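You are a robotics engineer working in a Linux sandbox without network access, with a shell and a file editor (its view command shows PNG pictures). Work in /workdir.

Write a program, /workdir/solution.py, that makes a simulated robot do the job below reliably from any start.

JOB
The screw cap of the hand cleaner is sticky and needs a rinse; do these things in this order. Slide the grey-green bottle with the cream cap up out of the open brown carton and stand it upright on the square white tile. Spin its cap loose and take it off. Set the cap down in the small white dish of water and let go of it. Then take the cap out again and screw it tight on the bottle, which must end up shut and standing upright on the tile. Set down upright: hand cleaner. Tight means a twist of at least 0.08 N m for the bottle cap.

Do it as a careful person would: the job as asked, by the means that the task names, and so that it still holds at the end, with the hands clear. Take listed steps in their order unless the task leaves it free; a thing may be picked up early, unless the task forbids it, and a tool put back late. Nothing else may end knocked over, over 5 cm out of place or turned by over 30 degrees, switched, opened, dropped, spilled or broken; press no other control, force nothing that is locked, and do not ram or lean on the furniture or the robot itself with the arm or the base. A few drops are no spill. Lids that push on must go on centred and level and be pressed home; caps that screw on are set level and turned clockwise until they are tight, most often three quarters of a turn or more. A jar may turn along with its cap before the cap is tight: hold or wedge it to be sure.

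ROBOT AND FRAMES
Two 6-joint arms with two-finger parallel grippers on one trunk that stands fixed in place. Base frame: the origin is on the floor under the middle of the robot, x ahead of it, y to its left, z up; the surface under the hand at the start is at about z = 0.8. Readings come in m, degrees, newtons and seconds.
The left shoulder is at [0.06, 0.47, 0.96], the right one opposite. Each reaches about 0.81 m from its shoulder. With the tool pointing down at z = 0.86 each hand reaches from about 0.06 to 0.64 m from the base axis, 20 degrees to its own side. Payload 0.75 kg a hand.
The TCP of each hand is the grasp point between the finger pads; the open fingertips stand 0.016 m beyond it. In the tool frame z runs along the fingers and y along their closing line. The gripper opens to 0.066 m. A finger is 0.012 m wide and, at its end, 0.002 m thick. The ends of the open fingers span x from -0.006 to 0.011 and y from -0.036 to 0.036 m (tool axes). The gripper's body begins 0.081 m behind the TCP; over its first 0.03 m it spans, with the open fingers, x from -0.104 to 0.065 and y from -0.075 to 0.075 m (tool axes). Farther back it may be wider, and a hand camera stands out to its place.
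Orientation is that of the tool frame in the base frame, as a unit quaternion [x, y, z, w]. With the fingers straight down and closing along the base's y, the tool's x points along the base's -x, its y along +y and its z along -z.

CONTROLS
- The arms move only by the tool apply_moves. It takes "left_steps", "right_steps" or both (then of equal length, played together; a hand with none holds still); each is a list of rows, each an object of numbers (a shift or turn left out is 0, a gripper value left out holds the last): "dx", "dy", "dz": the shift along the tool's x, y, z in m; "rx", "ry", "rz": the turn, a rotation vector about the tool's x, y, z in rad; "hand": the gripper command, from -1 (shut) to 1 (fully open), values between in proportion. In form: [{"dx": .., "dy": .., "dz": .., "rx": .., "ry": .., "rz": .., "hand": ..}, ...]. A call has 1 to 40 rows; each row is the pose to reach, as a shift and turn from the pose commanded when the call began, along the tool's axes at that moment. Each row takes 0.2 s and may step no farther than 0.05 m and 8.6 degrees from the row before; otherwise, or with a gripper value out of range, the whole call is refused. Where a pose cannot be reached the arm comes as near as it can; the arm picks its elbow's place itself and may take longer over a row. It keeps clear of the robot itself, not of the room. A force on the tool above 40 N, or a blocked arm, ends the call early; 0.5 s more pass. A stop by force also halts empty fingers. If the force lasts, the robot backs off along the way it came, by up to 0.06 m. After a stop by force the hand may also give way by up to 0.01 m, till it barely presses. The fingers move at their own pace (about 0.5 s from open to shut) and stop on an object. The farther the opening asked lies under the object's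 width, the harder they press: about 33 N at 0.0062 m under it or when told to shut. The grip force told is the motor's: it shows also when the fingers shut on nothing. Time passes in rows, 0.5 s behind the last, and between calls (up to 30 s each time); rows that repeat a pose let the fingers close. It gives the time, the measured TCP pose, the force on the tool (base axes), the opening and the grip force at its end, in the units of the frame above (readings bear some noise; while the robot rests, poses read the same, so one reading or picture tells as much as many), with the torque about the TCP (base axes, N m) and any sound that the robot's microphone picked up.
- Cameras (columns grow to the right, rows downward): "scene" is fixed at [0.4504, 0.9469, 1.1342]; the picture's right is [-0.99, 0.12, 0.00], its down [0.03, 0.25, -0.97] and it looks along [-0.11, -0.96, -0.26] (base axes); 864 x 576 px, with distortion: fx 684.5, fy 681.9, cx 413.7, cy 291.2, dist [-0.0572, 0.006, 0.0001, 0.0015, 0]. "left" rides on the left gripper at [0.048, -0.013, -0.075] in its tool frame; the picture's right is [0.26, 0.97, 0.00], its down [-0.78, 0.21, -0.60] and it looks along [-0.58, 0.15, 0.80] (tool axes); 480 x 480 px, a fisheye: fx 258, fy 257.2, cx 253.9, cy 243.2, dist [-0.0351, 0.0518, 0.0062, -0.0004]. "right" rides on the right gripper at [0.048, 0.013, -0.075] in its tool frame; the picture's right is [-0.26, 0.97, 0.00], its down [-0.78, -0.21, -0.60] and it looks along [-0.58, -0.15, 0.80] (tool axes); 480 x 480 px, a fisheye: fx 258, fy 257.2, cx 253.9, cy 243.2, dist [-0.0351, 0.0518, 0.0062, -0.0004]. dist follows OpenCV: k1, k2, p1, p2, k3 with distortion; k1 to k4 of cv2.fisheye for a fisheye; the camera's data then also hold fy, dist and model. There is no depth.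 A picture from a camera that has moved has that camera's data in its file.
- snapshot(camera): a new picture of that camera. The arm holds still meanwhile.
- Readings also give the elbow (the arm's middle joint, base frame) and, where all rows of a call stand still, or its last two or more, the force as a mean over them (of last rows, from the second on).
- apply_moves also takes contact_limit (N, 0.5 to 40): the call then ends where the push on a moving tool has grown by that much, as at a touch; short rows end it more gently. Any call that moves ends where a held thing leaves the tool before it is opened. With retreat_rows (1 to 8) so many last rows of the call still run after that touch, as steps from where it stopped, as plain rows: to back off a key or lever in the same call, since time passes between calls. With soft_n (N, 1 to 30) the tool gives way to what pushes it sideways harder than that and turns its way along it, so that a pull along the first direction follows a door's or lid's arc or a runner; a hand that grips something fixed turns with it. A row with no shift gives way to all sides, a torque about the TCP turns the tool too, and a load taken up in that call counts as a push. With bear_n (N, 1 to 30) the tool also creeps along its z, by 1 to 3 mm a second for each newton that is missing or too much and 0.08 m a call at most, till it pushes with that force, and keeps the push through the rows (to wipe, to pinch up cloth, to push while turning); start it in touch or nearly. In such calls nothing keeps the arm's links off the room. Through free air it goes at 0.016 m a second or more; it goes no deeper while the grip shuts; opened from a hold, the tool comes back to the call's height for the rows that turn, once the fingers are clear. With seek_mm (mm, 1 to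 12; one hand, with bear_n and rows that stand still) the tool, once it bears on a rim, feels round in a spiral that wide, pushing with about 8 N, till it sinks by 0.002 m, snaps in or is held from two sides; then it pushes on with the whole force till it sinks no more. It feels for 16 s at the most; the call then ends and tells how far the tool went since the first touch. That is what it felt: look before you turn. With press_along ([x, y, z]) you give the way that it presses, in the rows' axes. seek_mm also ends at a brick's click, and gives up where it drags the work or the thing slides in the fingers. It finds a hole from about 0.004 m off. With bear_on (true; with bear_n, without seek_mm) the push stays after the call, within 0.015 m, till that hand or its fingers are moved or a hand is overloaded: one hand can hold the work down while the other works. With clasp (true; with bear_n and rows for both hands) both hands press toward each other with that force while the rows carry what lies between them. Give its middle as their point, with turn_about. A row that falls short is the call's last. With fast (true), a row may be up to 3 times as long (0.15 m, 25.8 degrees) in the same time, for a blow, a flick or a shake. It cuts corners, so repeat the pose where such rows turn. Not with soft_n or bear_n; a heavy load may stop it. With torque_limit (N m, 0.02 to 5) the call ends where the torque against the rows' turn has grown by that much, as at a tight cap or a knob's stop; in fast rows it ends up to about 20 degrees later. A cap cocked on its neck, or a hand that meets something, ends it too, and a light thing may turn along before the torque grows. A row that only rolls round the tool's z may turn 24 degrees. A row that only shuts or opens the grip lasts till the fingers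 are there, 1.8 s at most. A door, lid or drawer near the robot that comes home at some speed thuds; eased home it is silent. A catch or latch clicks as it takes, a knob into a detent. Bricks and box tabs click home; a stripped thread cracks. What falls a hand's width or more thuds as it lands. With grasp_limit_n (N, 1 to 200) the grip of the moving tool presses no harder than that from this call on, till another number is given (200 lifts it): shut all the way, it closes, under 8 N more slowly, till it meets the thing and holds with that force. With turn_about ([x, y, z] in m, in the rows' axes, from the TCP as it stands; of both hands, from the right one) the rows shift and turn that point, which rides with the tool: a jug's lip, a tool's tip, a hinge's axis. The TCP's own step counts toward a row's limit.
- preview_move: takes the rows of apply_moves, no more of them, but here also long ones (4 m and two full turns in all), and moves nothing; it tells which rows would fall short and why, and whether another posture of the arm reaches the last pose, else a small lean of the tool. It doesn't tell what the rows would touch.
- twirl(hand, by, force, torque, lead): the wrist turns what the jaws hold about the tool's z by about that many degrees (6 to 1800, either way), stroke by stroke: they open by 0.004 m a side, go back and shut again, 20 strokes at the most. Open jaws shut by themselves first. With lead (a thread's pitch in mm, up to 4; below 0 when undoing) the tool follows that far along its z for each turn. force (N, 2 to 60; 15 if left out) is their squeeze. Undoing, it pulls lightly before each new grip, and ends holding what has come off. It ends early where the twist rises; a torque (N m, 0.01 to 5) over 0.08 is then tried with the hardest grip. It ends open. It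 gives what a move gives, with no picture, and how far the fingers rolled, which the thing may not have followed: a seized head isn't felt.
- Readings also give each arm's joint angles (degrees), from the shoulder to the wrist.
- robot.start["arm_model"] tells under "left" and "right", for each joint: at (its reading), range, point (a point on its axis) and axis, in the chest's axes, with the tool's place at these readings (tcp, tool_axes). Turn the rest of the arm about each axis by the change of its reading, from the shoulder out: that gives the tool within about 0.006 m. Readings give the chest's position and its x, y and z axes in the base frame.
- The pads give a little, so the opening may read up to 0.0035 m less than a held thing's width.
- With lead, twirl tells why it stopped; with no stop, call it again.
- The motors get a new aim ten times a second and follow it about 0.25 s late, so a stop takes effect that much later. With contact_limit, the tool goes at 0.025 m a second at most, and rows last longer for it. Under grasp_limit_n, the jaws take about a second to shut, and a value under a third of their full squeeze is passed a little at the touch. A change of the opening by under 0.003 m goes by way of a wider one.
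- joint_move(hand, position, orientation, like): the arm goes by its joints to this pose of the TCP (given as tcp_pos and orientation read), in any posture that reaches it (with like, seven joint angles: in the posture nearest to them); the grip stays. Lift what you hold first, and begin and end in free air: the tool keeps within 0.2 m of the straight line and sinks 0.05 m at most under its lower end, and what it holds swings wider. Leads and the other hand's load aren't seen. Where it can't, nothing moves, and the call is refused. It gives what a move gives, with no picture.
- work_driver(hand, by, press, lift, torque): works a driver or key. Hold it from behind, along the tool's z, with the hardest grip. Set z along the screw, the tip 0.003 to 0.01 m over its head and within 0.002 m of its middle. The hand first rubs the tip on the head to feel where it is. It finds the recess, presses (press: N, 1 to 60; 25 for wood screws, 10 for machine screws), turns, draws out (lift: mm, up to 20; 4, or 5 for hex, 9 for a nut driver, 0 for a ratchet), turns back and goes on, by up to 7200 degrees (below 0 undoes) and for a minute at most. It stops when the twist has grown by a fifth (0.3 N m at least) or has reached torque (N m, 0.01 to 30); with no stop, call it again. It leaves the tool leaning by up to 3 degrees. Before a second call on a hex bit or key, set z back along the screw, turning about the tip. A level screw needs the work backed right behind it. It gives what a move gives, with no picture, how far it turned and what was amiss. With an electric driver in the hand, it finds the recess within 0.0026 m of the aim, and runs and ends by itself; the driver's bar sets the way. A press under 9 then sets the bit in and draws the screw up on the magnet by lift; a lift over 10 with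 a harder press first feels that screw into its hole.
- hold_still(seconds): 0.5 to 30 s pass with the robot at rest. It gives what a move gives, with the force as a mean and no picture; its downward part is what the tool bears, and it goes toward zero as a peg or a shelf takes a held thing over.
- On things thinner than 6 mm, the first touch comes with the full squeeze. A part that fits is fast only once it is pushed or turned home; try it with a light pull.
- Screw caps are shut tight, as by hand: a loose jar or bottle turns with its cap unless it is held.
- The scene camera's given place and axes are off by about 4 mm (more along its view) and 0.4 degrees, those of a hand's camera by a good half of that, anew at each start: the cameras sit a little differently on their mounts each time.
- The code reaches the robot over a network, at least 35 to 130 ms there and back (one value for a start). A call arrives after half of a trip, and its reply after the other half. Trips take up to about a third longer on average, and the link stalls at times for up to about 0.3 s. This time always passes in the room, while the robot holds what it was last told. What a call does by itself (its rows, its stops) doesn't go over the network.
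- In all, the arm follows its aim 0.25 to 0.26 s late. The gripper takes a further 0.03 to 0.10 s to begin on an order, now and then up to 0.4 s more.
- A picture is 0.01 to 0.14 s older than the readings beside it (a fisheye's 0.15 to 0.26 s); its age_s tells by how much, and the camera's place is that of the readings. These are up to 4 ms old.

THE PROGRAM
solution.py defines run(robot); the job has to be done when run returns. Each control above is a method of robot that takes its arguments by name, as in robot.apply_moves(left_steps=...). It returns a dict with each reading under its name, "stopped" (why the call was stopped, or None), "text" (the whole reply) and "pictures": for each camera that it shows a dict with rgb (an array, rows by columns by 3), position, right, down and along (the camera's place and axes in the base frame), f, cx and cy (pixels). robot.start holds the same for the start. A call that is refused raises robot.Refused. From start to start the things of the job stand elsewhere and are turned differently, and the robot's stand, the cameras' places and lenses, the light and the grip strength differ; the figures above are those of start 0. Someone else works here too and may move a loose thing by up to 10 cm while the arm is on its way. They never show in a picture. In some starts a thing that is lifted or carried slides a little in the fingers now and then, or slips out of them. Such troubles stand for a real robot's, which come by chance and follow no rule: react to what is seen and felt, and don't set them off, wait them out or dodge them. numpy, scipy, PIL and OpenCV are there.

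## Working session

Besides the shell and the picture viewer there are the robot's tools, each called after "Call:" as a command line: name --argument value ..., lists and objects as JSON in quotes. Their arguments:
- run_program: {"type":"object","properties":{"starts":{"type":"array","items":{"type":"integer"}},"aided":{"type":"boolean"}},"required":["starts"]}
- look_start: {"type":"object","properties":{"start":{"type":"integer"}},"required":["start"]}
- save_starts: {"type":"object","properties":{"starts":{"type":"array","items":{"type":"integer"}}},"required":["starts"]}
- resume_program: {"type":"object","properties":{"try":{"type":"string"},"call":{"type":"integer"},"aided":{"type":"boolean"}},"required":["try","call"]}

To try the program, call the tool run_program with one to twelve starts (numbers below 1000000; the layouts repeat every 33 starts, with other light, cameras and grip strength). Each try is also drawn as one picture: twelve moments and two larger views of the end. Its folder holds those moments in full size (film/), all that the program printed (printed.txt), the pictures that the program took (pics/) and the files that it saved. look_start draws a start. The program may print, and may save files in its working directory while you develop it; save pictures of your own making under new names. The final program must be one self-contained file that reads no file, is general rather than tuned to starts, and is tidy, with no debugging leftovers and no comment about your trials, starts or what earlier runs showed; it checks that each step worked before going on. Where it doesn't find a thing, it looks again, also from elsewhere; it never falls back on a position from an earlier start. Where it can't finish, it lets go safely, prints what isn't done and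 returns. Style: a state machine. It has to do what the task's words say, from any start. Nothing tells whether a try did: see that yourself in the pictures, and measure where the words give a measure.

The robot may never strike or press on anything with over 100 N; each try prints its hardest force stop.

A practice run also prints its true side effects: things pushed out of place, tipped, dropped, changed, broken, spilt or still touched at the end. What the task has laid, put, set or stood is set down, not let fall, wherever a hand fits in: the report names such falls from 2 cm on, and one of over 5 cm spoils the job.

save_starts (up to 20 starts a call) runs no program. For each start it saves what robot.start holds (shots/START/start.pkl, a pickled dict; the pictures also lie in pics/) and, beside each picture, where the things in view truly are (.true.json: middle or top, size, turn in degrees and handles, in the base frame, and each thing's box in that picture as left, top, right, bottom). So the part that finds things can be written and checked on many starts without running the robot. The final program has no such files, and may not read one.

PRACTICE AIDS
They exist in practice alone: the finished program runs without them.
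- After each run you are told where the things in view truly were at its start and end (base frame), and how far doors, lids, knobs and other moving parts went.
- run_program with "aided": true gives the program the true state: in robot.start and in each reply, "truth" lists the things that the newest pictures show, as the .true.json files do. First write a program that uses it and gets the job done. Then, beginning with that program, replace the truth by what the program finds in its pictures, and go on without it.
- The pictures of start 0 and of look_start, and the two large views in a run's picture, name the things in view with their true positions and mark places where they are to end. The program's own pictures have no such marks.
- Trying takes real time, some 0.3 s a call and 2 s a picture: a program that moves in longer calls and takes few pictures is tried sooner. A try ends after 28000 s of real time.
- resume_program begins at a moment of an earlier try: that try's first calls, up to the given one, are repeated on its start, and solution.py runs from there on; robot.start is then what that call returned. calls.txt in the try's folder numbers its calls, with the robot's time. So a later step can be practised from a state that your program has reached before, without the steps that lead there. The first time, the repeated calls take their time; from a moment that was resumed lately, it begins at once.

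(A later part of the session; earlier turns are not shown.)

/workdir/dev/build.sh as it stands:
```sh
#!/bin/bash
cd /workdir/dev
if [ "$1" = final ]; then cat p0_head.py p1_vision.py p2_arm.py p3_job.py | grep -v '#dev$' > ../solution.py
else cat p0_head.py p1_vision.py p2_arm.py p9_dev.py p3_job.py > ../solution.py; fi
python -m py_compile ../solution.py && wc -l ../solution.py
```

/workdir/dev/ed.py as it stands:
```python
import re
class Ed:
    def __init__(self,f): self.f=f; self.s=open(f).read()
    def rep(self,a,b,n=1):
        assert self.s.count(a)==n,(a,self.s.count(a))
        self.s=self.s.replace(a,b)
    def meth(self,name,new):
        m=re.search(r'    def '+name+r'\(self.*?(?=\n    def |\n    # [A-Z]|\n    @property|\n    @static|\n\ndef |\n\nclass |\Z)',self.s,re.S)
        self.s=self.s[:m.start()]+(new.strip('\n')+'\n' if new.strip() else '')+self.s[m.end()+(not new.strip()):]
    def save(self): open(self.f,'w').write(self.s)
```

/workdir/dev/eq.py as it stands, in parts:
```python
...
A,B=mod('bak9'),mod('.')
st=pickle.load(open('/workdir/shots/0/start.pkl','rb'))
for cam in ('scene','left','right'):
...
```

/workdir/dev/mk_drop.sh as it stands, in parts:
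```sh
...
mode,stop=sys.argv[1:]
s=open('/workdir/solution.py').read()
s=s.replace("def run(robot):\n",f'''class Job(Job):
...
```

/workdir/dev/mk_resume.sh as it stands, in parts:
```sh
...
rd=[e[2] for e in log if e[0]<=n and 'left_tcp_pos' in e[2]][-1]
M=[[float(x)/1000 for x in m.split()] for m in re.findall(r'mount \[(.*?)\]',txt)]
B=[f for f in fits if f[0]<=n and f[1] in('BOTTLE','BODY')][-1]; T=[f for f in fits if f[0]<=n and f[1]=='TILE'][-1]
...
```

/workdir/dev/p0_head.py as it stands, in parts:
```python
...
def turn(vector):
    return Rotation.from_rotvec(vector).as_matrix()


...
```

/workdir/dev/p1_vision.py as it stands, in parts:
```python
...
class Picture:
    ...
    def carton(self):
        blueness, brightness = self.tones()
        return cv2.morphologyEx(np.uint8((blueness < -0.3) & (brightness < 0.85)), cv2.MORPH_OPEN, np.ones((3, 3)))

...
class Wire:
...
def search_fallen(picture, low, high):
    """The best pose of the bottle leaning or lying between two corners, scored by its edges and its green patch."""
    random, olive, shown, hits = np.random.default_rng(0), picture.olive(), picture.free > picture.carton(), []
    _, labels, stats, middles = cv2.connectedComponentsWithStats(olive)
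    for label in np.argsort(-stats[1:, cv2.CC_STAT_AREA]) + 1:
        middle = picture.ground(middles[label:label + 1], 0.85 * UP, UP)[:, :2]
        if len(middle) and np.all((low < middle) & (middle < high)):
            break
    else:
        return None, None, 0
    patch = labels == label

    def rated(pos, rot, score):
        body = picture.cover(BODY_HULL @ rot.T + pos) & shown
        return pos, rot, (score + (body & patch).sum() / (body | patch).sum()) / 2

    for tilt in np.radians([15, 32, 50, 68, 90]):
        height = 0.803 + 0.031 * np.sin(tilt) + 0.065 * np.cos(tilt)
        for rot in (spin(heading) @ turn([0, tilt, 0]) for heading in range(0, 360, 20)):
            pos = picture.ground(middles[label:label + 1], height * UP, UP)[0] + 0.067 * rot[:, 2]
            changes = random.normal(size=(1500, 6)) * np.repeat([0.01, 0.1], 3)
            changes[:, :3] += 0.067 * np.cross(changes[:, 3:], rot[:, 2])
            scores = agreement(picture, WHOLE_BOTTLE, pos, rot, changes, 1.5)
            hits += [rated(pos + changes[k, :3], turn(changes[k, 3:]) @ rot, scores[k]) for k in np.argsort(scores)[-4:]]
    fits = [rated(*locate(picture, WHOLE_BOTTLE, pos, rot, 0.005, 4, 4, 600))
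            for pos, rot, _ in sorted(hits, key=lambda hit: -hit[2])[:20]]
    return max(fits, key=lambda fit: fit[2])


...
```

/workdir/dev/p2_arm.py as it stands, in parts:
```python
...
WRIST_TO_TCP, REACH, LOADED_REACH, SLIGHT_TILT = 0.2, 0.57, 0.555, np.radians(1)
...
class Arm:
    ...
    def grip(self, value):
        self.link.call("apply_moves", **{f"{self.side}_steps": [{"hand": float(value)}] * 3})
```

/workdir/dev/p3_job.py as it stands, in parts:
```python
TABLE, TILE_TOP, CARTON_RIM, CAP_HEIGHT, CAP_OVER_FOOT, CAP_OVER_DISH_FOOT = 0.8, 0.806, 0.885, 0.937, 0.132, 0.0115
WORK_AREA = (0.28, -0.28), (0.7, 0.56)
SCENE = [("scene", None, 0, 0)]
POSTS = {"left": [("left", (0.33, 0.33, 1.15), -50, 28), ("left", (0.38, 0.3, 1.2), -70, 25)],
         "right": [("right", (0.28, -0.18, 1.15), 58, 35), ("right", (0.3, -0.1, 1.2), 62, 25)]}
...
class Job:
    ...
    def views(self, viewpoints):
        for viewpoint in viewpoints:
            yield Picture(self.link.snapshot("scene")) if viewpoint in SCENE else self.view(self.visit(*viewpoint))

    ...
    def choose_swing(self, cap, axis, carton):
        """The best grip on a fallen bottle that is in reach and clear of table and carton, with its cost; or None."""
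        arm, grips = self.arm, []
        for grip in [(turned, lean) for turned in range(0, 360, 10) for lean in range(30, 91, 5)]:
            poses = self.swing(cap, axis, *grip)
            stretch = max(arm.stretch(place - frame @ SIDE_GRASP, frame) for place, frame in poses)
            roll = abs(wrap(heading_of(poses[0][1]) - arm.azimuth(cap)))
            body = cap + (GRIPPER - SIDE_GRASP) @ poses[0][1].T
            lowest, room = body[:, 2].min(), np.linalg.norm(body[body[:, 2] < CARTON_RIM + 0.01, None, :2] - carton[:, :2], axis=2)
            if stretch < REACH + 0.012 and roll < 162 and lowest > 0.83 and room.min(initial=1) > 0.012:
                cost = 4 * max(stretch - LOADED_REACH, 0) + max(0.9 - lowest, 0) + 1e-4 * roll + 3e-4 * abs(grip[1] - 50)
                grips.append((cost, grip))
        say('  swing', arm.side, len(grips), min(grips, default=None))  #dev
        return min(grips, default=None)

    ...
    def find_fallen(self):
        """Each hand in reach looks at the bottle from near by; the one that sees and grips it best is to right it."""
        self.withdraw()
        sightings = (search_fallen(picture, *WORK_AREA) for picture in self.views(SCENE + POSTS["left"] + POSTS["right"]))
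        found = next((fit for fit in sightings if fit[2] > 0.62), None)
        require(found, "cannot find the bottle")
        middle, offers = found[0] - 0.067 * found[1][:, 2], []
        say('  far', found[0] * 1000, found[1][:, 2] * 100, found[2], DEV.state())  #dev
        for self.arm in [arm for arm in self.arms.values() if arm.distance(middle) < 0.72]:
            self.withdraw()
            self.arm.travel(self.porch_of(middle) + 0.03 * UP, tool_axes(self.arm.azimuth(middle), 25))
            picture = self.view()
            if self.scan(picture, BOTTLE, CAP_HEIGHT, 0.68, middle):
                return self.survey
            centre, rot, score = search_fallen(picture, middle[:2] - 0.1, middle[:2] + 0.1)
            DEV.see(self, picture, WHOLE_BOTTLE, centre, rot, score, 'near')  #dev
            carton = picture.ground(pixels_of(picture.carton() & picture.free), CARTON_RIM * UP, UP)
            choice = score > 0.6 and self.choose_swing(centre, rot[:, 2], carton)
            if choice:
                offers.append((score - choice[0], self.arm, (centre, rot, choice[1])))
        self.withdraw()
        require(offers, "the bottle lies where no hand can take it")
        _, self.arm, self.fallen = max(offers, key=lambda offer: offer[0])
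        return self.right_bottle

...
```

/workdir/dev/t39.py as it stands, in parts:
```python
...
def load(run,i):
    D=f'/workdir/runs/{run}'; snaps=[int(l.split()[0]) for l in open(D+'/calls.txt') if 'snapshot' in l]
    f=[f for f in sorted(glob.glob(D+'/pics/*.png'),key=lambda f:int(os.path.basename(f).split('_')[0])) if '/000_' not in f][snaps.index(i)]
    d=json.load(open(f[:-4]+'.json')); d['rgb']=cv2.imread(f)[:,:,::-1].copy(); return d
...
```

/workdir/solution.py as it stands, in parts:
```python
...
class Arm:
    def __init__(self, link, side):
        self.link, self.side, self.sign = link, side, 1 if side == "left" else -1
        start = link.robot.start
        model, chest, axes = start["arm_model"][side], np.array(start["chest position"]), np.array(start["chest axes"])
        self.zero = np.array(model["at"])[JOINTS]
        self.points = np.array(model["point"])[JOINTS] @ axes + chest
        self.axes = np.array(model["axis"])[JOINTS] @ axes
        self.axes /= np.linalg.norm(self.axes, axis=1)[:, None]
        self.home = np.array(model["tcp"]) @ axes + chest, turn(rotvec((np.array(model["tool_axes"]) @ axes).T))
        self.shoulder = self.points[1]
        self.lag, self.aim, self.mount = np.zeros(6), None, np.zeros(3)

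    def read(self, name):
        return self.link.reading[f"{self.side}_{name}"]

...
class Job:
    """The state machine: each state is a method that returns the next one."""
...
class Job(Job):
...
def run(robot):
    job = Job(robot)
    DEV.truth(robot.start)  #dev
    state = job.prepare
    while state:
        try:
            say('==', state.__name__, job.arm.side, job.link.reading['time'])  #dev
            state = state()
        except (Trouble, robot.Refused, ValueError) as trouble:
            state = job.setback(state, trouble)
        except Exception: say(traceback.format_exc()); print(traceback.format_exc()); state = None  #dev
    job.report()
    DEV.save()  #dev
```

Call:
run_program --starts '[3,7,12,17,20,23]' --aided true

```text
start 3: the program ran to its end; ended at 495 s after 175 calls; force stops 0; side effects: cleaner bottle tipped; picture: runs/049_start3/film.png
truly, at the start (base frame, m): hand cleaner bottle middle [0.495, -0.012, 0.869], turned 66.0 degrees; baking tile top [0.386, 0.167, 0.805], turned -9.0 degrees; bottle cap middle [0.495, -0.012, 0.936], turned 66.0 degrees; mixing dish top [0.435, 0.325, 0.804], turned -29.0 degrees; open carton middle [0.5, -0.02, 0.842], turned 90.0 degrees; baking tile middle [0.386, 0.167, 0.803], turned -9.0 degrees; mixing dish middle [0.435, 0.325, 0.813], turned -29.0 degrees; clay mould pack middle [0.724, -0.142, 0.824], turned -43.0 degrees
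truly, at the end (base frame, m): hand cleaner bottle middle [0.533, 0.072, 0.831], turned 77.0 degrees; baking tile top [0.386, 0.167, 0.805], turned -9.0 degrees; bottle cap middle [0.598, 0.057, 0.831], turned 77.0 degrees; mixing dish top [0.435, 0.325, 0.804], turned -29.0 degrees; mixing dish middle [0.435, 0.325, 0.813], turned -29.0 degrees; baking tile middle [0.386, 0.167, 0.803], turned -9.0 degrees; open carton middle [0.504, -0.04, 0.842], turned 94.0 degrees
Setback: cannot find the bottle and the tile.
Setback: the bottle lies where no hand can take it.
Setback: cannot find the bottle and the tile.
Setback: the bottle lies where no hand can take it.
Setback: cannot find the bottle and the tile.
Setback: the bottle lies where no hand can take it.
Setback: cannot find the bottle and the tile.
Setback: the bottle lies where no hand can take it.
Setback: cannot find the bottle and the tile.
Setback: the bottle lies where no hand can take it.
Setback: cannot find the bottle and the tile.
Setback: the bottle lies where no hand can take it.
Setback: cannot find the bottle and the tile.
Not done: standing the bottle on the tile, rinsing the cap.

start 7: the program ran to its end; ended at 220 s after 109 calls; force stops 0; side effects: none; picture: runs/049_start7/film.png
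truly, at the start (base frame, m): hand cleaner bottle middle [0.495, -0.062, 0.869], turned 66.0 degrees; baking tile top [0.424, 0.121, 0.805], turned -22.0 degrees; bottle cap middle [0.495, -0.062, 0.936], turned 66.0 degrees; mixing dish top [0.422, 0.394, 0.804], turned 99.0 degrees; open carton middle [0.5, -0.07, 0.842], turned 90.0 degrees; baking tile middle [0.424, 0.121, 0.803], turned -22.0 degrees; mixing dish middle [0.422, 0.394, 0.813], turned 99.0 degrees
truly, at the end (base frame, m): hand cleaner bottle middle [0.42, 0.119, 0.871], turned 143.0 degrees; baking tile top [0.424, 0.121, 0.805], turned -22.0 degrees; bottle cap middle [0.42, 0.119, 0.938], turned 143.0 degrees; mixing dish top [0.422, 0.394, 0.804], turned 99.0 degrees; top left small parts cabinet drawer middle [0.65, 0.43, 1.048], slid to 0.0 (shut 0.0, open 0.125); mixing dish middle [0.422, 0.394, 0.813], turned 99.0 degrees; second left small parts cabinet drawer middle [0.65, 0.43, 0.975], slid to 0.0 (shut 0.0, open 0.125); marbled clay charm middle [0.649, 0.43, 0.96], turned 180.0 degrees; open carton middle [0.497, -0.068, 0.842], turned 92.0 degrees; baking tile middle [0.424, 0.121, 0.803], turned -22.0 degrees
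truly, parts that move: top left small parts cabinet drawer slides from 0 (shut) to 125 (open) mm: 0 at the start, 0 to 0 on the way, 0 at the end; second left small parts cabinet drawer slides from 0 (shut) to 125 (open) mm: 0 at the start, 0 to 0 on the way, 0 at the end
Setback: cannot find the bottle and the tile.
Not done: rinsing the cap.

start 12: the program ran to its end; ended at 95 s after 53 calls; force stops 0; side effects: none; picture: runs/049_start12/film.png
truly, at the start (base frame, m): hand cleaner bottle middle [0.495, -0.112, 0.869], turned 66.0 degrees; baking tile top [0.418, 0.074, 0.805], turned 168.0 degrees; bottle cap middle [0.495, -0.112, 0.936], turned 66.0 degrees; mixing dish top [0.439, 0.288, 0.804], turned 79.0 degrees; baking tile middle [0.418, 0.074, 0.803], turned 168.0 degrees; open carton middle [0.5, -0.12, 0.842], turned 90.0 degrees; mixing dish middle [0.439, 0.288, 0.813], turned 79.0 degrees
truly, at the end (base frame, m): hand cleaner bottle middle [0.392, 0.102, 0.871], turned 79.0 degrees; baking tile top [0.418, 0.074, 0.805], turned 168.0 degrees; bottle cap middle [0.392, 0.102, 0.938], turned 79.0 degrees; mixing dish top [0.439, 0.288, 0.804], turned 79.0 degrees; mixing dish middle [0.439, 0.288, 0.813], turned 79.0 degrees; open carton middle [0.5, -0.12, 0.842], turned 90.0 degrees; baking tile middle [0.418, 0.074, 0.803], turned 168.0 degrees
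Not done: rinsing the cap.

start 17: the program ran to its end; ended at 314 s after 144 calls; force stops 0; side effects: cleaner bottle tipped; cleaner bottle/cap was dropped, not set down; picture: runs/049_start17/film.png
truly, at the start (base frame, m): hand cleaner bottle middle [0.495, -0.062, 0.869], turned 66.0 degrees; baking tile top [0.367, 0.13, 0.805], turned -16.0 degrees; bottle cap middle [0.495, -0.062, 0.936], turned 66.0 degrees; mixing dish top [0.476, 0.313, 0.804], turned 122.0 degrees; open carton middle [0.5, -0.07, 0.842], turned 90.0 degrees; baking tile middle [0.367, 0.13, 0.803], turned -16.0 degrees; mixing dish middle [0.476, 0.313, 0.813], turned 122.0 degrees
truly, at the end (base frame, m): hand cleaner bottle middle [0.711, -0.009, 0.831], turned 156.0 degrees; baking tile top [0.366, 0.131, 0.805], turned -15.0 degrees; bottle cap middle [0.739, 0.052, 0.831], turned 156.0 degrees; mixing dish top [0.476, 0.313, 0.804], turned 122.0 degrees; mixing dish middle [0.476, 0.313, 0.813], turned 122.0 degrees; baking tile middle [0.366, 0.131, 0.803], turned -15.0 degrees; open carton middle [0.502, -0.079, 0.842], turned 86.0 degrees
Setback: cannot find the bottle and the tile.
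Setback: the bottle lies where no hand can take it.
Setback: cannot find the bottle and the tile.
Setback: the bottle lies where no hand can take it.
Setback: cannot find the bottle and the tile.
Setback: the bottle lies where no hand can take it.
Setback: cannot find the bottle and the tile.
Setback: the bottle lies where no hand can take it.
Setback: cannot find the bottle and the tile.
Setback: the bottle lies where no hand can take it.
Setback: cannot find the bottle and the tile.
Setback: the bottle lies where no hand can take it.
Setback: cannot find the bottle and the tile.
Not done: standing the bottle on the tile, rinsing the cap.

start 20: the program ran to its end; ended at 530 s after 183 calls; force stops 0; side effects: cleaner bottle tipped; floor carton was pushed out of place; picture: runs/049_start20/film.png
truly, at the start (base frame, m): hand cleaner bottle middle [0.495, -0.062, 0.869], turned 66.0 degrees; baking tile top [0.465, 0.123, 0.805], turned -87.0 degrees; bottle cap middle [0.495, -0.062, 0.936], turned 66.0 degrees; mixing dish top [0.465, 0.415, 0.804], turned 44.0 degrees; baking tile middle [0.465, 0.123, 0.803], turned -87.0 degrees; mixing dish middle [0.465, 0.415, 0.813], turned 44.0 degrees; open carton middle [0.5, -0.07, 0.842], turned 90.0 degrees
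truly, at the end (base frame, m): hand cleaner bottle middle [0.514, -0.023, 0.831], turned -123.0 degrees; baking tile top [0.465, 0.123, 0.805], turned -87.0 degrees; bottle cap middle [0.571, -0.06, 0.831], turned -123.0 degrees; mixing dish top [0.465, 0.415, 0.804], turned 44.0 degrees; mixing dish middle [0.465, 0.415, 0.813], turned 44.0 degrees; open carton middle [0.504, -0.134, 0.842], turned 69.0 degrees; baking tile middle [0.465, 0.123, 0.803], turned -87.0 degrees
Setback: cannot find the bottle and the tile.
Setback: the bottle lies where no hand can take it.
Setback: cannot find the bottle and the tile.
Setback: the bottle lies where no hand can take it.
Setback: cannot find the bottle and the tile.
Setback: the bottle lies where no hand can take it.
Setback: cannot find the bottle and the tile.
Setback: the bottle lies where no hand can take it.
Setback: cannot find the bottle and the tile.
Setback: the bottle lies where no hand can take it.
Setback: cannot find the bottle and the tile.
Setback: the bottle lies where no hand can take it.
Setback: cannot find the bottle and the tile.
Not done: standing the bottle on the tile, rinsing the cap.

start 23: the program ran to its end; ended at 250 s after 128 calls; force stops 0; side effects: none; picture: runs/049_start23/film.png
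truly, at the start (base frame, m): hand cleaner bottle middle [0.545, -0.062, 0.869], turned 66.0 degrees; baking tile top [0.503, 0.116, 0.805], turned -103.0 degrees; bottle cap middle [0.545, -0.062, 0.936], turned 66.0 degrees; mixing dish top [0.508, 0.254, 0.804], turned 0.0 degrees; baking tile middle [0.503, 0.116, 0.803], turned -103.0 degrees; mixing dish middle [0.508, 0.254, 0.813], turned 0.0 degrees; open carton middle [0.55, -0.07, 0.842], turned 90.0 degrees
truly, at the end (base frame, m): hand cleaner bottle middle [0.49, 0.14, 0.871], turned 5.0 degrees; baking tile top [0.505, 0.118, 0.805], turned -102.0 degrees; bottle cap middle [0.49, 0.14, 0.938], turned 5.0 degrees; mixing dish top [0.508, 0.254, 0.804], turned 0.0 degrees; mixing dish middle [0.508, 0.254, 0.813], turned 0.0 degrees; open carton middle [0.549, -0.094, 0.842], turned 98.0 degrees; baking tile middle [0.505, 0.118, 0.803], turned -102.0 degrees
Setback: the bottle is not where it was.
Not done: rinsing the cap.
```

```bash
cd /workdir/dev; sed -n 229p p3_job.py; python - <<'E'
from ed import Ed
e=Ed('p3_job.py')
e.rep('''            lowest, room = body[:, 2].min(), np.linalg.norm(body[body[:, 2] < CARTON_RIM + 0.01, None, :2] - carton[:, :2], axis=2)
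            if stretch < REACH + 0.012 and roll < 162 and lowest > 0.83 and room.min(initial=1) > 0.012:
                cost = 4 * max(stretch - LOADED_REACH, 0) + max(0.9 - lowest, 0) + 1e-4 * roll + 3e-4 * abs(grip[1] - 50)
                grips.append((cost, grip))
''','''            low, lowest = body[body[:, 2] < CARTON_RIM + 0.01, :2], body[:, 2].min()
            room = np.linalg.norm(low[:, None] - carton[:, :2], axis=2).min(initial=1)
            if stretch < REACH + 0.012 and roll < 162 and lowest > TABLE + 0.03 and room > 0.012:
                strain = 4 * max(stretch - LOADED_REACH, 0) + max(CARTON_RIM + 0.015 - lowest, 0)
                grips.append((strain + 1e-4 * roll + 3e-4 * abs(grip[1] - 50), grip))
''')
e.rep('''        sightings = (search_fallen(picture, *WORK_AREA) for picture in self.views(SCENE + POSTS["left"] + POSTS["right"]))
''','''        pictures = self.views(SCENE + POSTS["left"] + POSTS["right"])
        sightings = (search_fallen(picture, *WORK_AREA) for picture in pictures)
''')
e.save()
e=Ed('p1_vision.py')
e.rep('''            hits += [rated(pos + changes[k, :3], turn(changes[k, 3:]) @ rot, scores[k]) for k in np.argsort(scores)[-4:]]
''','''            for k in np.argsort(scores)[-4:]:
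                hits.append(rated(pos + changes[k, :3], turn(changes[k, 3:]) @ rot, scores[k]))
''')
e.save()
E
./build.sh; awk 'length>120 && !/#dev$/ {print FILENAME": "FNR": "length}' p0_head.py p1_vision.py p2_arm.py p3_job.py; sed -n '/== find_fallen/,/== survey/p' /workdir/runs/049_start23/out.txt | cut -c1-170 | sed 's/ B\[[^]]*\] y[-0-9]* t[0-9]*//; s/np.float64//' | grep -v "  down" | head -24; grep -h "  swing\|  near" /workdir/runs/049_start{3,17,20}/out.txt | cut -c1-90 | awk 'NR<=4 || NR%12==1'
```

```text
            lowest, room = body[:, 2].min(), np.linalg.norm(body[body[:, 2] < CARTON_RIM + 0.01, None, :2] - carton[:, :2], axis=2)
1320 ../solution.py
[48] == find_fallen left 96.3
[50]   far [527.8 139.3 835.7] [ 4.4 99.9  0.6] 0.77 C[522 140 837] y-2 t90
[52]   scan BOTTLE 0.33 [541  13 926] tilt [2.5 4.5] hand [-91.5 -36.2 143.2] C[522 140 837] y-2 t90
[52]   near WHOLE_BOTTLE 0.79 [529 146 817] tilt [-96.6  17.1] hand [ 40.7  56.6 205.3] C[522 140 837] y-2 t90
[52]   swing left 3 ((0.13245729043338347), (50, 80))
[55]   scan BOTTLE 0.33 [491  85 919] tilt [ 0.7 -6.3] hand [-26.2  33.  126.1] C[522 140 837] y-2 t90
[55]   near WHOLE_BOTTLE 0.85 [520 169 847] tilt [-86.5   4.1] hand [-71.9  65.2 225.9] C[522 140 837] y-2 t90
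[55]   swing right 0 None
[56] == right_bottle left 134.9
[61]   see WHOLE_BOTTLE 0.57 [529 143 818] tilt [-102.4   17. ] hand [10.2 -8.4 91.8] C[522 140 837] y-2 t90
[64]   see WHOLE_BOTTLE 0.53 [529 140 823] tilt [-103.9   15.9] hand [ 9.8 -2.1 46. ] C[522 140 837] y-2 t90
[67]   see WHOLE_BOTTLE 0.47 [529 141 825] tilt [-102.2   15.7] hand [ 2.   1.5 22. ] C[522 140 837] y-2 t90
[70]   see WHOLE_BOTTLE 0.5 [530 142 827] tilt [-98.2  15.3] hand [ 2.3 -0.3  7.6] C[523 139 837] y-2 t90
[72]   see WHOLE_BOTTLE 0.46 [531 146 827] tilt [-95.8  15. ] hand [ 1.4 -0.3  8. ] C[523 139 837] y-2 t90
[75]   see WHOLE_BOTTLE 0.47 [531 147 826] tilt [-95.9  14.9] hand [ 2.5  2.  10.1] C[523 139 837] y-2 t90
[78] C[521 132 877] y29 t69 [-1.8  1.3 -3.5] [40.0, 32.1, 0.0, 84.2, -24.5, 40.1, 129.5] 21.8
[80]   !!MOVED carton [0.55, -0.07, 0.842] [0.55, -0.076, 0.842]
[80] C[524 111 908] y40 t50 [-2.4 -0.6 -8.5] [46.5, 38.5, 0.0, 67.8, -36.4, 61.8, 126.4] 21.8
[82]   !!MOVED carton [0.55, -0.076, 0.842] [0.55, -0.083, 0.842]
[82] C[531  76 932] y36 t31 [ 0.6 -2.4 -9.7] [52.2, 48.2, 0.0, 50.5, -48.9, 74.5, 112.5] 21.8
[84] C[525  36 944] y20 t12 [ 1.1  0.5 -8.7] [57.0, 47.9, 0.0, 57.0, -66.8, 66.4, 105.3] 21.8
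[86]   !!MOVED carton [0.55, -0.086, 0.842] [0.549, -0.091, 0.842]
[86] C[491  10 942] y-12 t9 [ 0.6  0.1 -2.2] [57.6, 37.1, 0.0, 88.5, -112.4, 46.2, 129.5] 21.8
[93] == survey left 188.9
[40]   near WHOLE_BOTTLE 0.82 [607  57 836] tilt [19.1 85.9] hand [-65.2  32.9 234.8] B[53
[40]   swing left 0 None
[43]   near WHOLE_BOTTLE 0.76 [600  56 831] tilt [16.9 88.6] hand [-29.8 -60.4 227. ] B[53
[43]   swing right 0 None
[112]   near WHOLE_BOTTLE 0.8 [607  57 836] tilt [19. 86.] hand [-66.3  34.8 234.9] B[533 
[66]   near WHOLE_BOTTLE 0.8 [570 -65 833] tilt [49.1 74.5] hand [-68.4  13.5 236. ] B[514
[138]   near WHOLE_BOTTLE 0.78 [570 -64 833] tilt [50.5 75.9] hand [-66.5  15.4 235.5] B[5
```

Call:
run_program --starts '[62011,62017]' --aided true

```text
start 62011: the program ran to its end; ended at 504 s after 312 calls; force stops 0; side effects: none; picture: runs/050_start62011/film.png
truly, at the start (base frame, m): hand cleaner bottle middle [0.495, -0.112, 0.869], turned 66.0 degrees; baking tile top [0.487, 0.075, 0.805], turned 12.0 degrees; bottle cap middle [0.495, -0.112, 0.936], turned 66.0 degrees; mixing dish top [0.46, 0.246, 0.804], turned 80.0 degrees; baking tile middle [0.487, 0.075, 0.803], turned 12.0 degrees; mixing dish middle [0.46, 0.246, 0.813], turned 80.0 degrees; open carton middle [0.5, -0.12, 0.842], turned 90.0 degrees
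truly, at the end (base frame, m): hand cleaner bottle middle [0.484, 0.079, 0.871], turned -49.0 degrees; baking tile top [0.487, 0.075, 0.805], turned 12.0 degrees; bottle cap middle [0.484, 0.079, 0.938], turned -19.0 degrees; mixing dish top [0.46, 0.247, 0.804], turned 79.0 degrees; mixing dish middle [0.46, 0.247, 0.813], turned 79.0 degrees; open carton middle [0.5, -0.12, 0.842], turned 90.0 degrees
The cap is rinsed and tight, and the bottle stands on the tile.

start 62017: the program ran to its end; ended at 540 s after 324 calls; force stops 0; side effects: none; picture: runs/050_start62017/film.png
truly, at the start (base frame, m): hand cleaner bottle middle [0.545, -0.062, 0.869], turned 66.0 degrees; baking tile top [0.593, 0.14, 0.805], turned 111.0 degrees; bottle cap middle [0.545, -0.062, 0.936], turned 66.0 degrees; mixing dish top [0.571, 0.351, 0.804], turned 167.0 degrees; mixing dish middle [0.571, 0.351, 0.813], turned 167.0 degrees; baking tile middle [0.593, 0.14, 0.803], turned 111.0 degrees; top left small parts cabinet drawer middle [0.7, 0.43, 1.048], slid to 0.0 (shut 0.0, open 0.125); second left small parts cabinet drawer middle [0.7, 0.43, 0.975], slid to 0.0 (shut 0.0, open 0.125); marbled clay charm middle [0.699, 0.43, 0.96], turned 180.0 degrees; open carton middle [0.55, -0.07, 0.842], turned 90.0 degrees; third left small parts cabinet drawer middle [0.7, 0.43, 0.902], slid to 0.0 (shut 0.0, open 0.125); marbled clay charm middle [0.699, 0.43, 0.887], turned 140.0 degrees
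truly, at the end (base frame, m): hand cleaner bottle middle [0.591, 0.134, 0.871], turned -117.0 degrees; baking tile top [0.593, 0.14, 0.805], turned 111.0 degrees; bottle cap middle [0.591, 0.134, 0.938], turned -13.0 degrees; mixing dish top [0.554, 0.343, 0.804], turned 160.0 degrees; top left small parts cabinet drawer middle [0.7, 0.43, 1.048], slid to 0.0 (shut 0.0, open 0.125); mixing dish middle [0.554, 0.343, 0.813], turned 160.0 degrees; second left small parts cabinet drawer middle [0.7, 0.43, 0.975], slid to 0.0 (shut 0.0, open 0.125); open carton middle [0.55, -0.07, 0.842], turned 90.0 degrees; marbled clay charm middle [0.699, 0.43, 0.96], turned 180.0 degrees
truly, parts that move: top left small parts cabinet drawer slides from 0 (shut) to 125 (open) mm: 0 at the start, 0 to 0 on the way, 0 at the end; second left small parts cabinet drawer slides from 0 (shut) to 125 (open) mm: 0 at the start, 0 to 0 on the way, 0 at the end; third left small parts cabinet drawer slides from 0 (shut) to 125 (open) mm: 0 at the start, 0 to 0 on the way, 0 at the end; bottom left small parts cabinet drawer slides from 0 (shut) to 125 (open) mm: 0 at the start, 0 to 0 on the way, 0 at the end; third second small parts cabinet drawer slides from 0 (shut) to 125 (open) mm: 0 at the start, 0 to 0 on the way, 0 at the end; bottom second small parts cabinet drawer slides from 0 (shut) to 125 (open) mm: 0 at the start, 0 to 0 on the way, 0 at the end
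The cap is rinsed and tight, and the bottle stands on the tile.
```

```bash
cd /workdir/runs; sed -n '/== find_dish/,/== face_bottle/p' 050_start62017/out.txt | cut -c1-185 | sed 's/ B\[[^]]*\] y[-0-9]* t[0-9]*//; s/np.float64//' | head -40
```

```text
[134] == find_dish left 228.3
[136]   scan DISH 0.76 [546 311 798] tilt [-2.6  2.9] hand [-71.2  79.4 350.2] [0.571, 0.351, 0.813]
[138]   scan DISH 0.87 [569 340 803] tilt [-1.7 -1.3] hand [  9.8  37.5 223. ] [0.571, 0.351, 0.813]
[138]   room (95, 4) 15.77 834 slant 8.22 needed 9.0
[139] == dip_cap left 240.4
[143]   see DISH 0.89 [564 340 798] tilt [-4.7  0.6] hand [ 21.1  -3.9 101.7] [0.571, 0.351, 0.813]
[146]   see DISH 0.85 [566 345 797] tilt [-4.7  0.5] hand [ 4.1 -0.2 56.3] [0.571, 0.351, 0.813]
[150]   see DISH 0.81 [566 347 798] tilt [-5.1  0.6] hand [ 4.1  1.2 33.8] [0.571, 0.351, 0.813]
[151]   dipped [ 1.6  0.9 12.3] [ 7.8 -3.3 13.2] 23.2
[154]   !!MOVED dish [0.571, 0.351, 0.813] [0.567, 0.35, 0.813]
[154]   see CAP_TOP 0.85 [562 343 810] tilt [-4.9  0.3] hand [11.6  4.4 43.8] C[568 346 811] y-26 t0
[154] == fetch_cap left 260.8
[157]   see CAP_TOP 0.81 [562 343 809] tilt [-4.9  0.3] hand [ 6.9  1.3 33.5] C[568 346 811] y-26 t0
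[159]   see CAP_TOP 0.67 [561 345 809] tilt [-4.9  0.3] hand [ 1.9  1.6 17.6] C[565 345 813] y-26 t7
[162]   !!MOVED dish [0.565, 0.349, 0.816] [0.562, 0.346, 0.813]
[162]   see CAP_TOP 0.74 [556 342 809] tilt [-4.9  0.3] hand [ 6.5  4.4 11.3] C[561 342 811] y-31 t0
[165]   !!MOVED dish [0.562, 0.346, 0.813] [0.558, 0.345, 0.813]
[165]   see CAP_TOP 0.75 [551 339 809] tilt [-4.9  0.3] hand [ 4.5  4.1 14.1] C[556 340 811] y-29 t0
[168]   !!MOVED dish [0.558, 0.345, 0.813] [0.554, 0.343, 0.814]
[168]   see CAP_TOP 0.74 [547 339 809] tilt [-4.8  0.3] hand [ 3.4  3.2 13.4] C[552 338 812] y-30 t3
[171] == face_bottle left 282.8
```

```bash
cd /workdir/dev; ./build.sh >/dev/null; python - <<'PY'
import pickle,re,numpy as np
txt=open('/workdir/runs/050_start62011/out.txt').read()
st=pickle.load(open('/workdir/shots/0/start.pkl','rb')); st={k:st[k] for k in ('arm_model','chest position','chest axes')}
M=[[float(x)/1000 for x in m.split()] for m in re.findall(r'mount \[(.*?)\]',txt)]
s=open('/workdir/solution.py').read()
s=s.replace("    job = Job(robot)\n",f"    robot.start = {{**{st!r}, **robot.start}}\n    job = Job(robot)\n")
s=s.replace("    state = job.prepare\n",f"    job.arms['left'].mount, job.arms['right'].mount = np.array({M[:2]}); job.arm = job.arms['right']; state = job.survey\n")
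open('/workdir/solution.py','w').write(s)
PY
python -m py_compile ../solution.py
```

```text
(no output)
```

Call:
resume_program --try "045_start62011" --call 26

```text
start 62011: the program ran to its end; ended at 612 s after 342 calls; force stops 0; side effects: none; picture: runs/051_start62011/film.png
truly, at the start (base frame, m): hand cleaner bottle middle [0.495, -0.112, 0.869], turned 66.0 degrees; baking tile top [0.487, 0.075, 0.805], turned 12.0 degrees; bottle cap middle [0.495, -0.112, 0.936], turned 66.0 degrees; mixing dish top [0.46, 0.246, 0.804], turned 80.0 degrees; baking tile middle [0.487, 0.075, 0.803], turned 12.0 degrees; mixing dish middle [0.46, 0.246, 0.813], turned 80.0 degrees; open carton middle [0.5, -0.12, 0.842], turned 90.0 degrees
truly, at the end (base frame, m): hand cleaner bottle middle [0.485, 0.075, 0.871], turned -167.0 degrees; baking tile top [0.487, 0.075, 0.805], turned 12.0 degrees; bottle cap middle [0.485, 0.075, 0.938], turned -113.0 degrees; mixing dish top [0.46, 0.247, 0.804], turned 80.0 degrees; mixing dish middle [0.46, 0.247, 0.813], turned 80.0 degrees; open carton middle [0.499, -0.153, 0.842], turned 93.0 degrees
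Setback: cannot find the bottle and the tile.
The cap is rinsed and tight, and the bottle stands on the tile.
```

```bash
cd /workdir/dev; ./build.sh final; cp ../solution.py final_v11.py; grep -n "DEV\|say(\|#dev\|pickle\|open(" ../solution.py; awk 'length>120' ../solution.py | wc -l; python -m pyflakes ../solution.py 2>&1 | head; diff final_v10.py ../solution.py | grep '^>' | cut -c3- | sed -n '62,200p'
```

```text
1257 ../solution.py
0
python3.13: No module named pyflakes
        self.setbacks, self.failed, self.push = 0, None, HARD
        # A fallen bottle's place and frame, and the grip to take it with.
        self.fallen = None
    def withdraw(self):
        for side in ("right", "left"):
            self.visit(*POSTS[side][0])

            self.bottle, rot = self.track(picture, capped(gap), self.bottle, self.level, shift, 500 * shift)
        walls = picture.ground(pixels_of(picture.cabinet()), place, normal) - place
    def set_down(self, spot, frame):
        """Lowers the bottle until it sinks no more, and lets go."""
        arm = self.arm
        for rise in (0.012, 0.003, -0.003, -0.009, -0.015, -0.021):
            before = arm.pos[2]
            arm.move(spot - frame @ self.held + rise * UP, frame, step=0.008)
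            self.check_load()
            if rise < 0 and before - arm.pos[2] < 0.003:
                break
        self.let_go(OPEN)

    def swing(self, cap, axis, turned, lean):
        """Places of the cap and tool frames on a fallen bottle's way up, for a grip turned and leaned so far on it."""
        foot, fall, poses = cap - CAP_OVER_FOOT * axis, rotvec(align(UP, axis)), []
        azimuth = self.arm.azimuth(foot)
        yaw = np.copysign(30, wrap(turned - azimuth)) - wrap(turned - azimuth)
        for share in np.linspace(0, 1, 6):
            rot = spin(share ** 3 * yaw) @ turn((1 - share) * fall)
            rise = 0.031 * (np.hypot(*rot[:2, 2]) - np.hypot(*axis[:2])) + 0.008 * share
            poses.append((foot + rise * UP + CAP_OVER_FOOT * rot[:, 2], rot @ tool_axes(turned, lean)))
        return poses

    def choose_swing(self, cap, axis, carton):
        """The best grip on a fallen bottle that is in reach and clear of table and carton, with its cost; or None."""
        arm, grips = self.arm, []
        for grip in [(turned, lean) for turned in range(0, 360, 10) for lean in range(30, 91, 5)]:
            poses = self.swing(cap, axis, *grip)
            stretch = max(arm.stretch(place - frame @ SIDE_GRASP, frame) for place, frame in poses)
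            roll = abs(wrap(heading_of(poses[0][1]) - arm.azimuth(cap)))
            body = cap + (GRIPPER - SIDE_GRASP) @ poses[0][1].T
            low, lowest = body[body[:, 2] < CARTON_RIM + 0.01, :2], body[:, 2].min()
            room = np.linalg.norm(low[:, None] - carton[:, :2], axis=2).min(initial=1)
            if stretch < REACH + 0.012 and roll < 162 and lowest > TABLE + 0.03 and room > 0.012:
                strain = 4 * max(stretch - LOADED_REACH, 0) + max(CARTON_RIM + 0.015 - lowest, 0)
                grips.append((strain + 1e-4 * roll + 3e-4 * abs(grip[1] - 50), grip))
        return min(grips, default=None)

    def centre_on_cap(self, rise, roll, first_shift=0.003):
        for shift in [first_shift] + [0.003] * 4:
            gap = self.see_parts(shift, np.clip((self.cap - self.bottle) @ self.up, 0, 0.007))[2]
            self.centre_on_cap(0.004, roll, 0.006)
        self.withdraw()
        self.withdraw()
        self.set_down(spot, frame)
    def find_fallen(self):
        """Each hand in reach looks at the bottle from near by; the one that sees and grips it best is to right it."""
        self.withdraw()
        pictures = self.views(SCENE + POSTS["left"] + POSTS["right"])
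        sightings = (search_fallen(picture, *WORK_AREA) for picture in pictures)
        found = next((fit for fit in sightings if fit[2] > 0.62), None)
        require(found, "cannot find the bottle")
        middle, offers = found[0] - 0.067 * found[1][:, 2], []
        for self.arm in [arm for arm in self.arms.values() if arm.distance(middle) < 0.72]:
            self.withdraw()
            self.arm.travel(self.porch_of(middle) + 0.03 * UP, tool_axes(self.arm.azimuth(middle), 25))
            picture = self.view()
            if self.scan(picture, BOTTLE, CAP_HEIGHT, 0.68, middle):
                return self.survey
            centre, rot, score = search_fallen(picture, middle[:2] - 0.1, middle[:2] + 0.1)
            carton = picture.ground(pixels_of(picture.carton() & picture.free), CARTON_RIM * UP, UP)
            choice = score > 0.6 and self.choose_swing(centre, rot[:, 2], carton)
            if choice:
                offers.append((score - choice[0], self.arm, (centre, rot, choice[1])))
        self.withdraw()
        require(offers, "the bottle lies where no hand can take it")
        _, self.arm, self.fallen = max(offers, key=lambda offer: offer[0])
        return self.right_bottle

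    def right_bottle(self):
        """Takes a bottle that leans or lies by its cap and swings it upright over its foot."""
        arm, (centre, rot, grip) = self.arm, self.fallen
        frame = self.swing(centre, rot[:, 2], *grip)[0][1]
        arm.travel(np.r_[(centre - 0.1 * frame[:, 2])[:2], 1.0], frame, grip=AJAR)
        for back, shift, tilt in [(0.09, 0.012, 6), (0.04, 0.006, 4), (0.015, 0.004, 2)] + [(0, 0.003, 2)] * 3:
            frame = self.swing(centre, rot[:, 2], *grip)[0][1]
            arm.settle(centre - frame @ (SIDE_GRASP + [0, 0, back]), frame, tries=2, step=0.012)
            centre, rot = self.track(self.view(), WHOLE_BOTTLE, centre, rot, shift, tilt, 0.4)
            if not back and np.linalg.norm((self.in_hand(centre) - SIDE_GRASP) * [1, 0.5, 0.7]) < 0.002:
                break
        self.take(BOTTLE, centre, rot[:, 2])
        self.stood = self.freed = False
        for place, frame in self.swing(centre, rot[:, 2], *grip)[1:]:
            arm.move(place - frame @ self.held, frame)
            self.check_load()
        self.set_down(place - 0.008 * UP, frame)
        self.back_off()
        return self.survey

        self.centre_on_cap(0.016, 0, 0.005)
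        """Frees the hand, unless it has the cap, and starts over; a bottle that was missed may have fallen."""
        missed = self.failed in (self.survey, self.pick_bottle, self.face_bottle)
        return self.find_fallen if missed and self.cap_state == "tight" else self.survey
    def setback(self, state, trouble):
        self.failed, self.setbacks = state, self.setbacks + 1
            state = job.setback(state, trouble)
```

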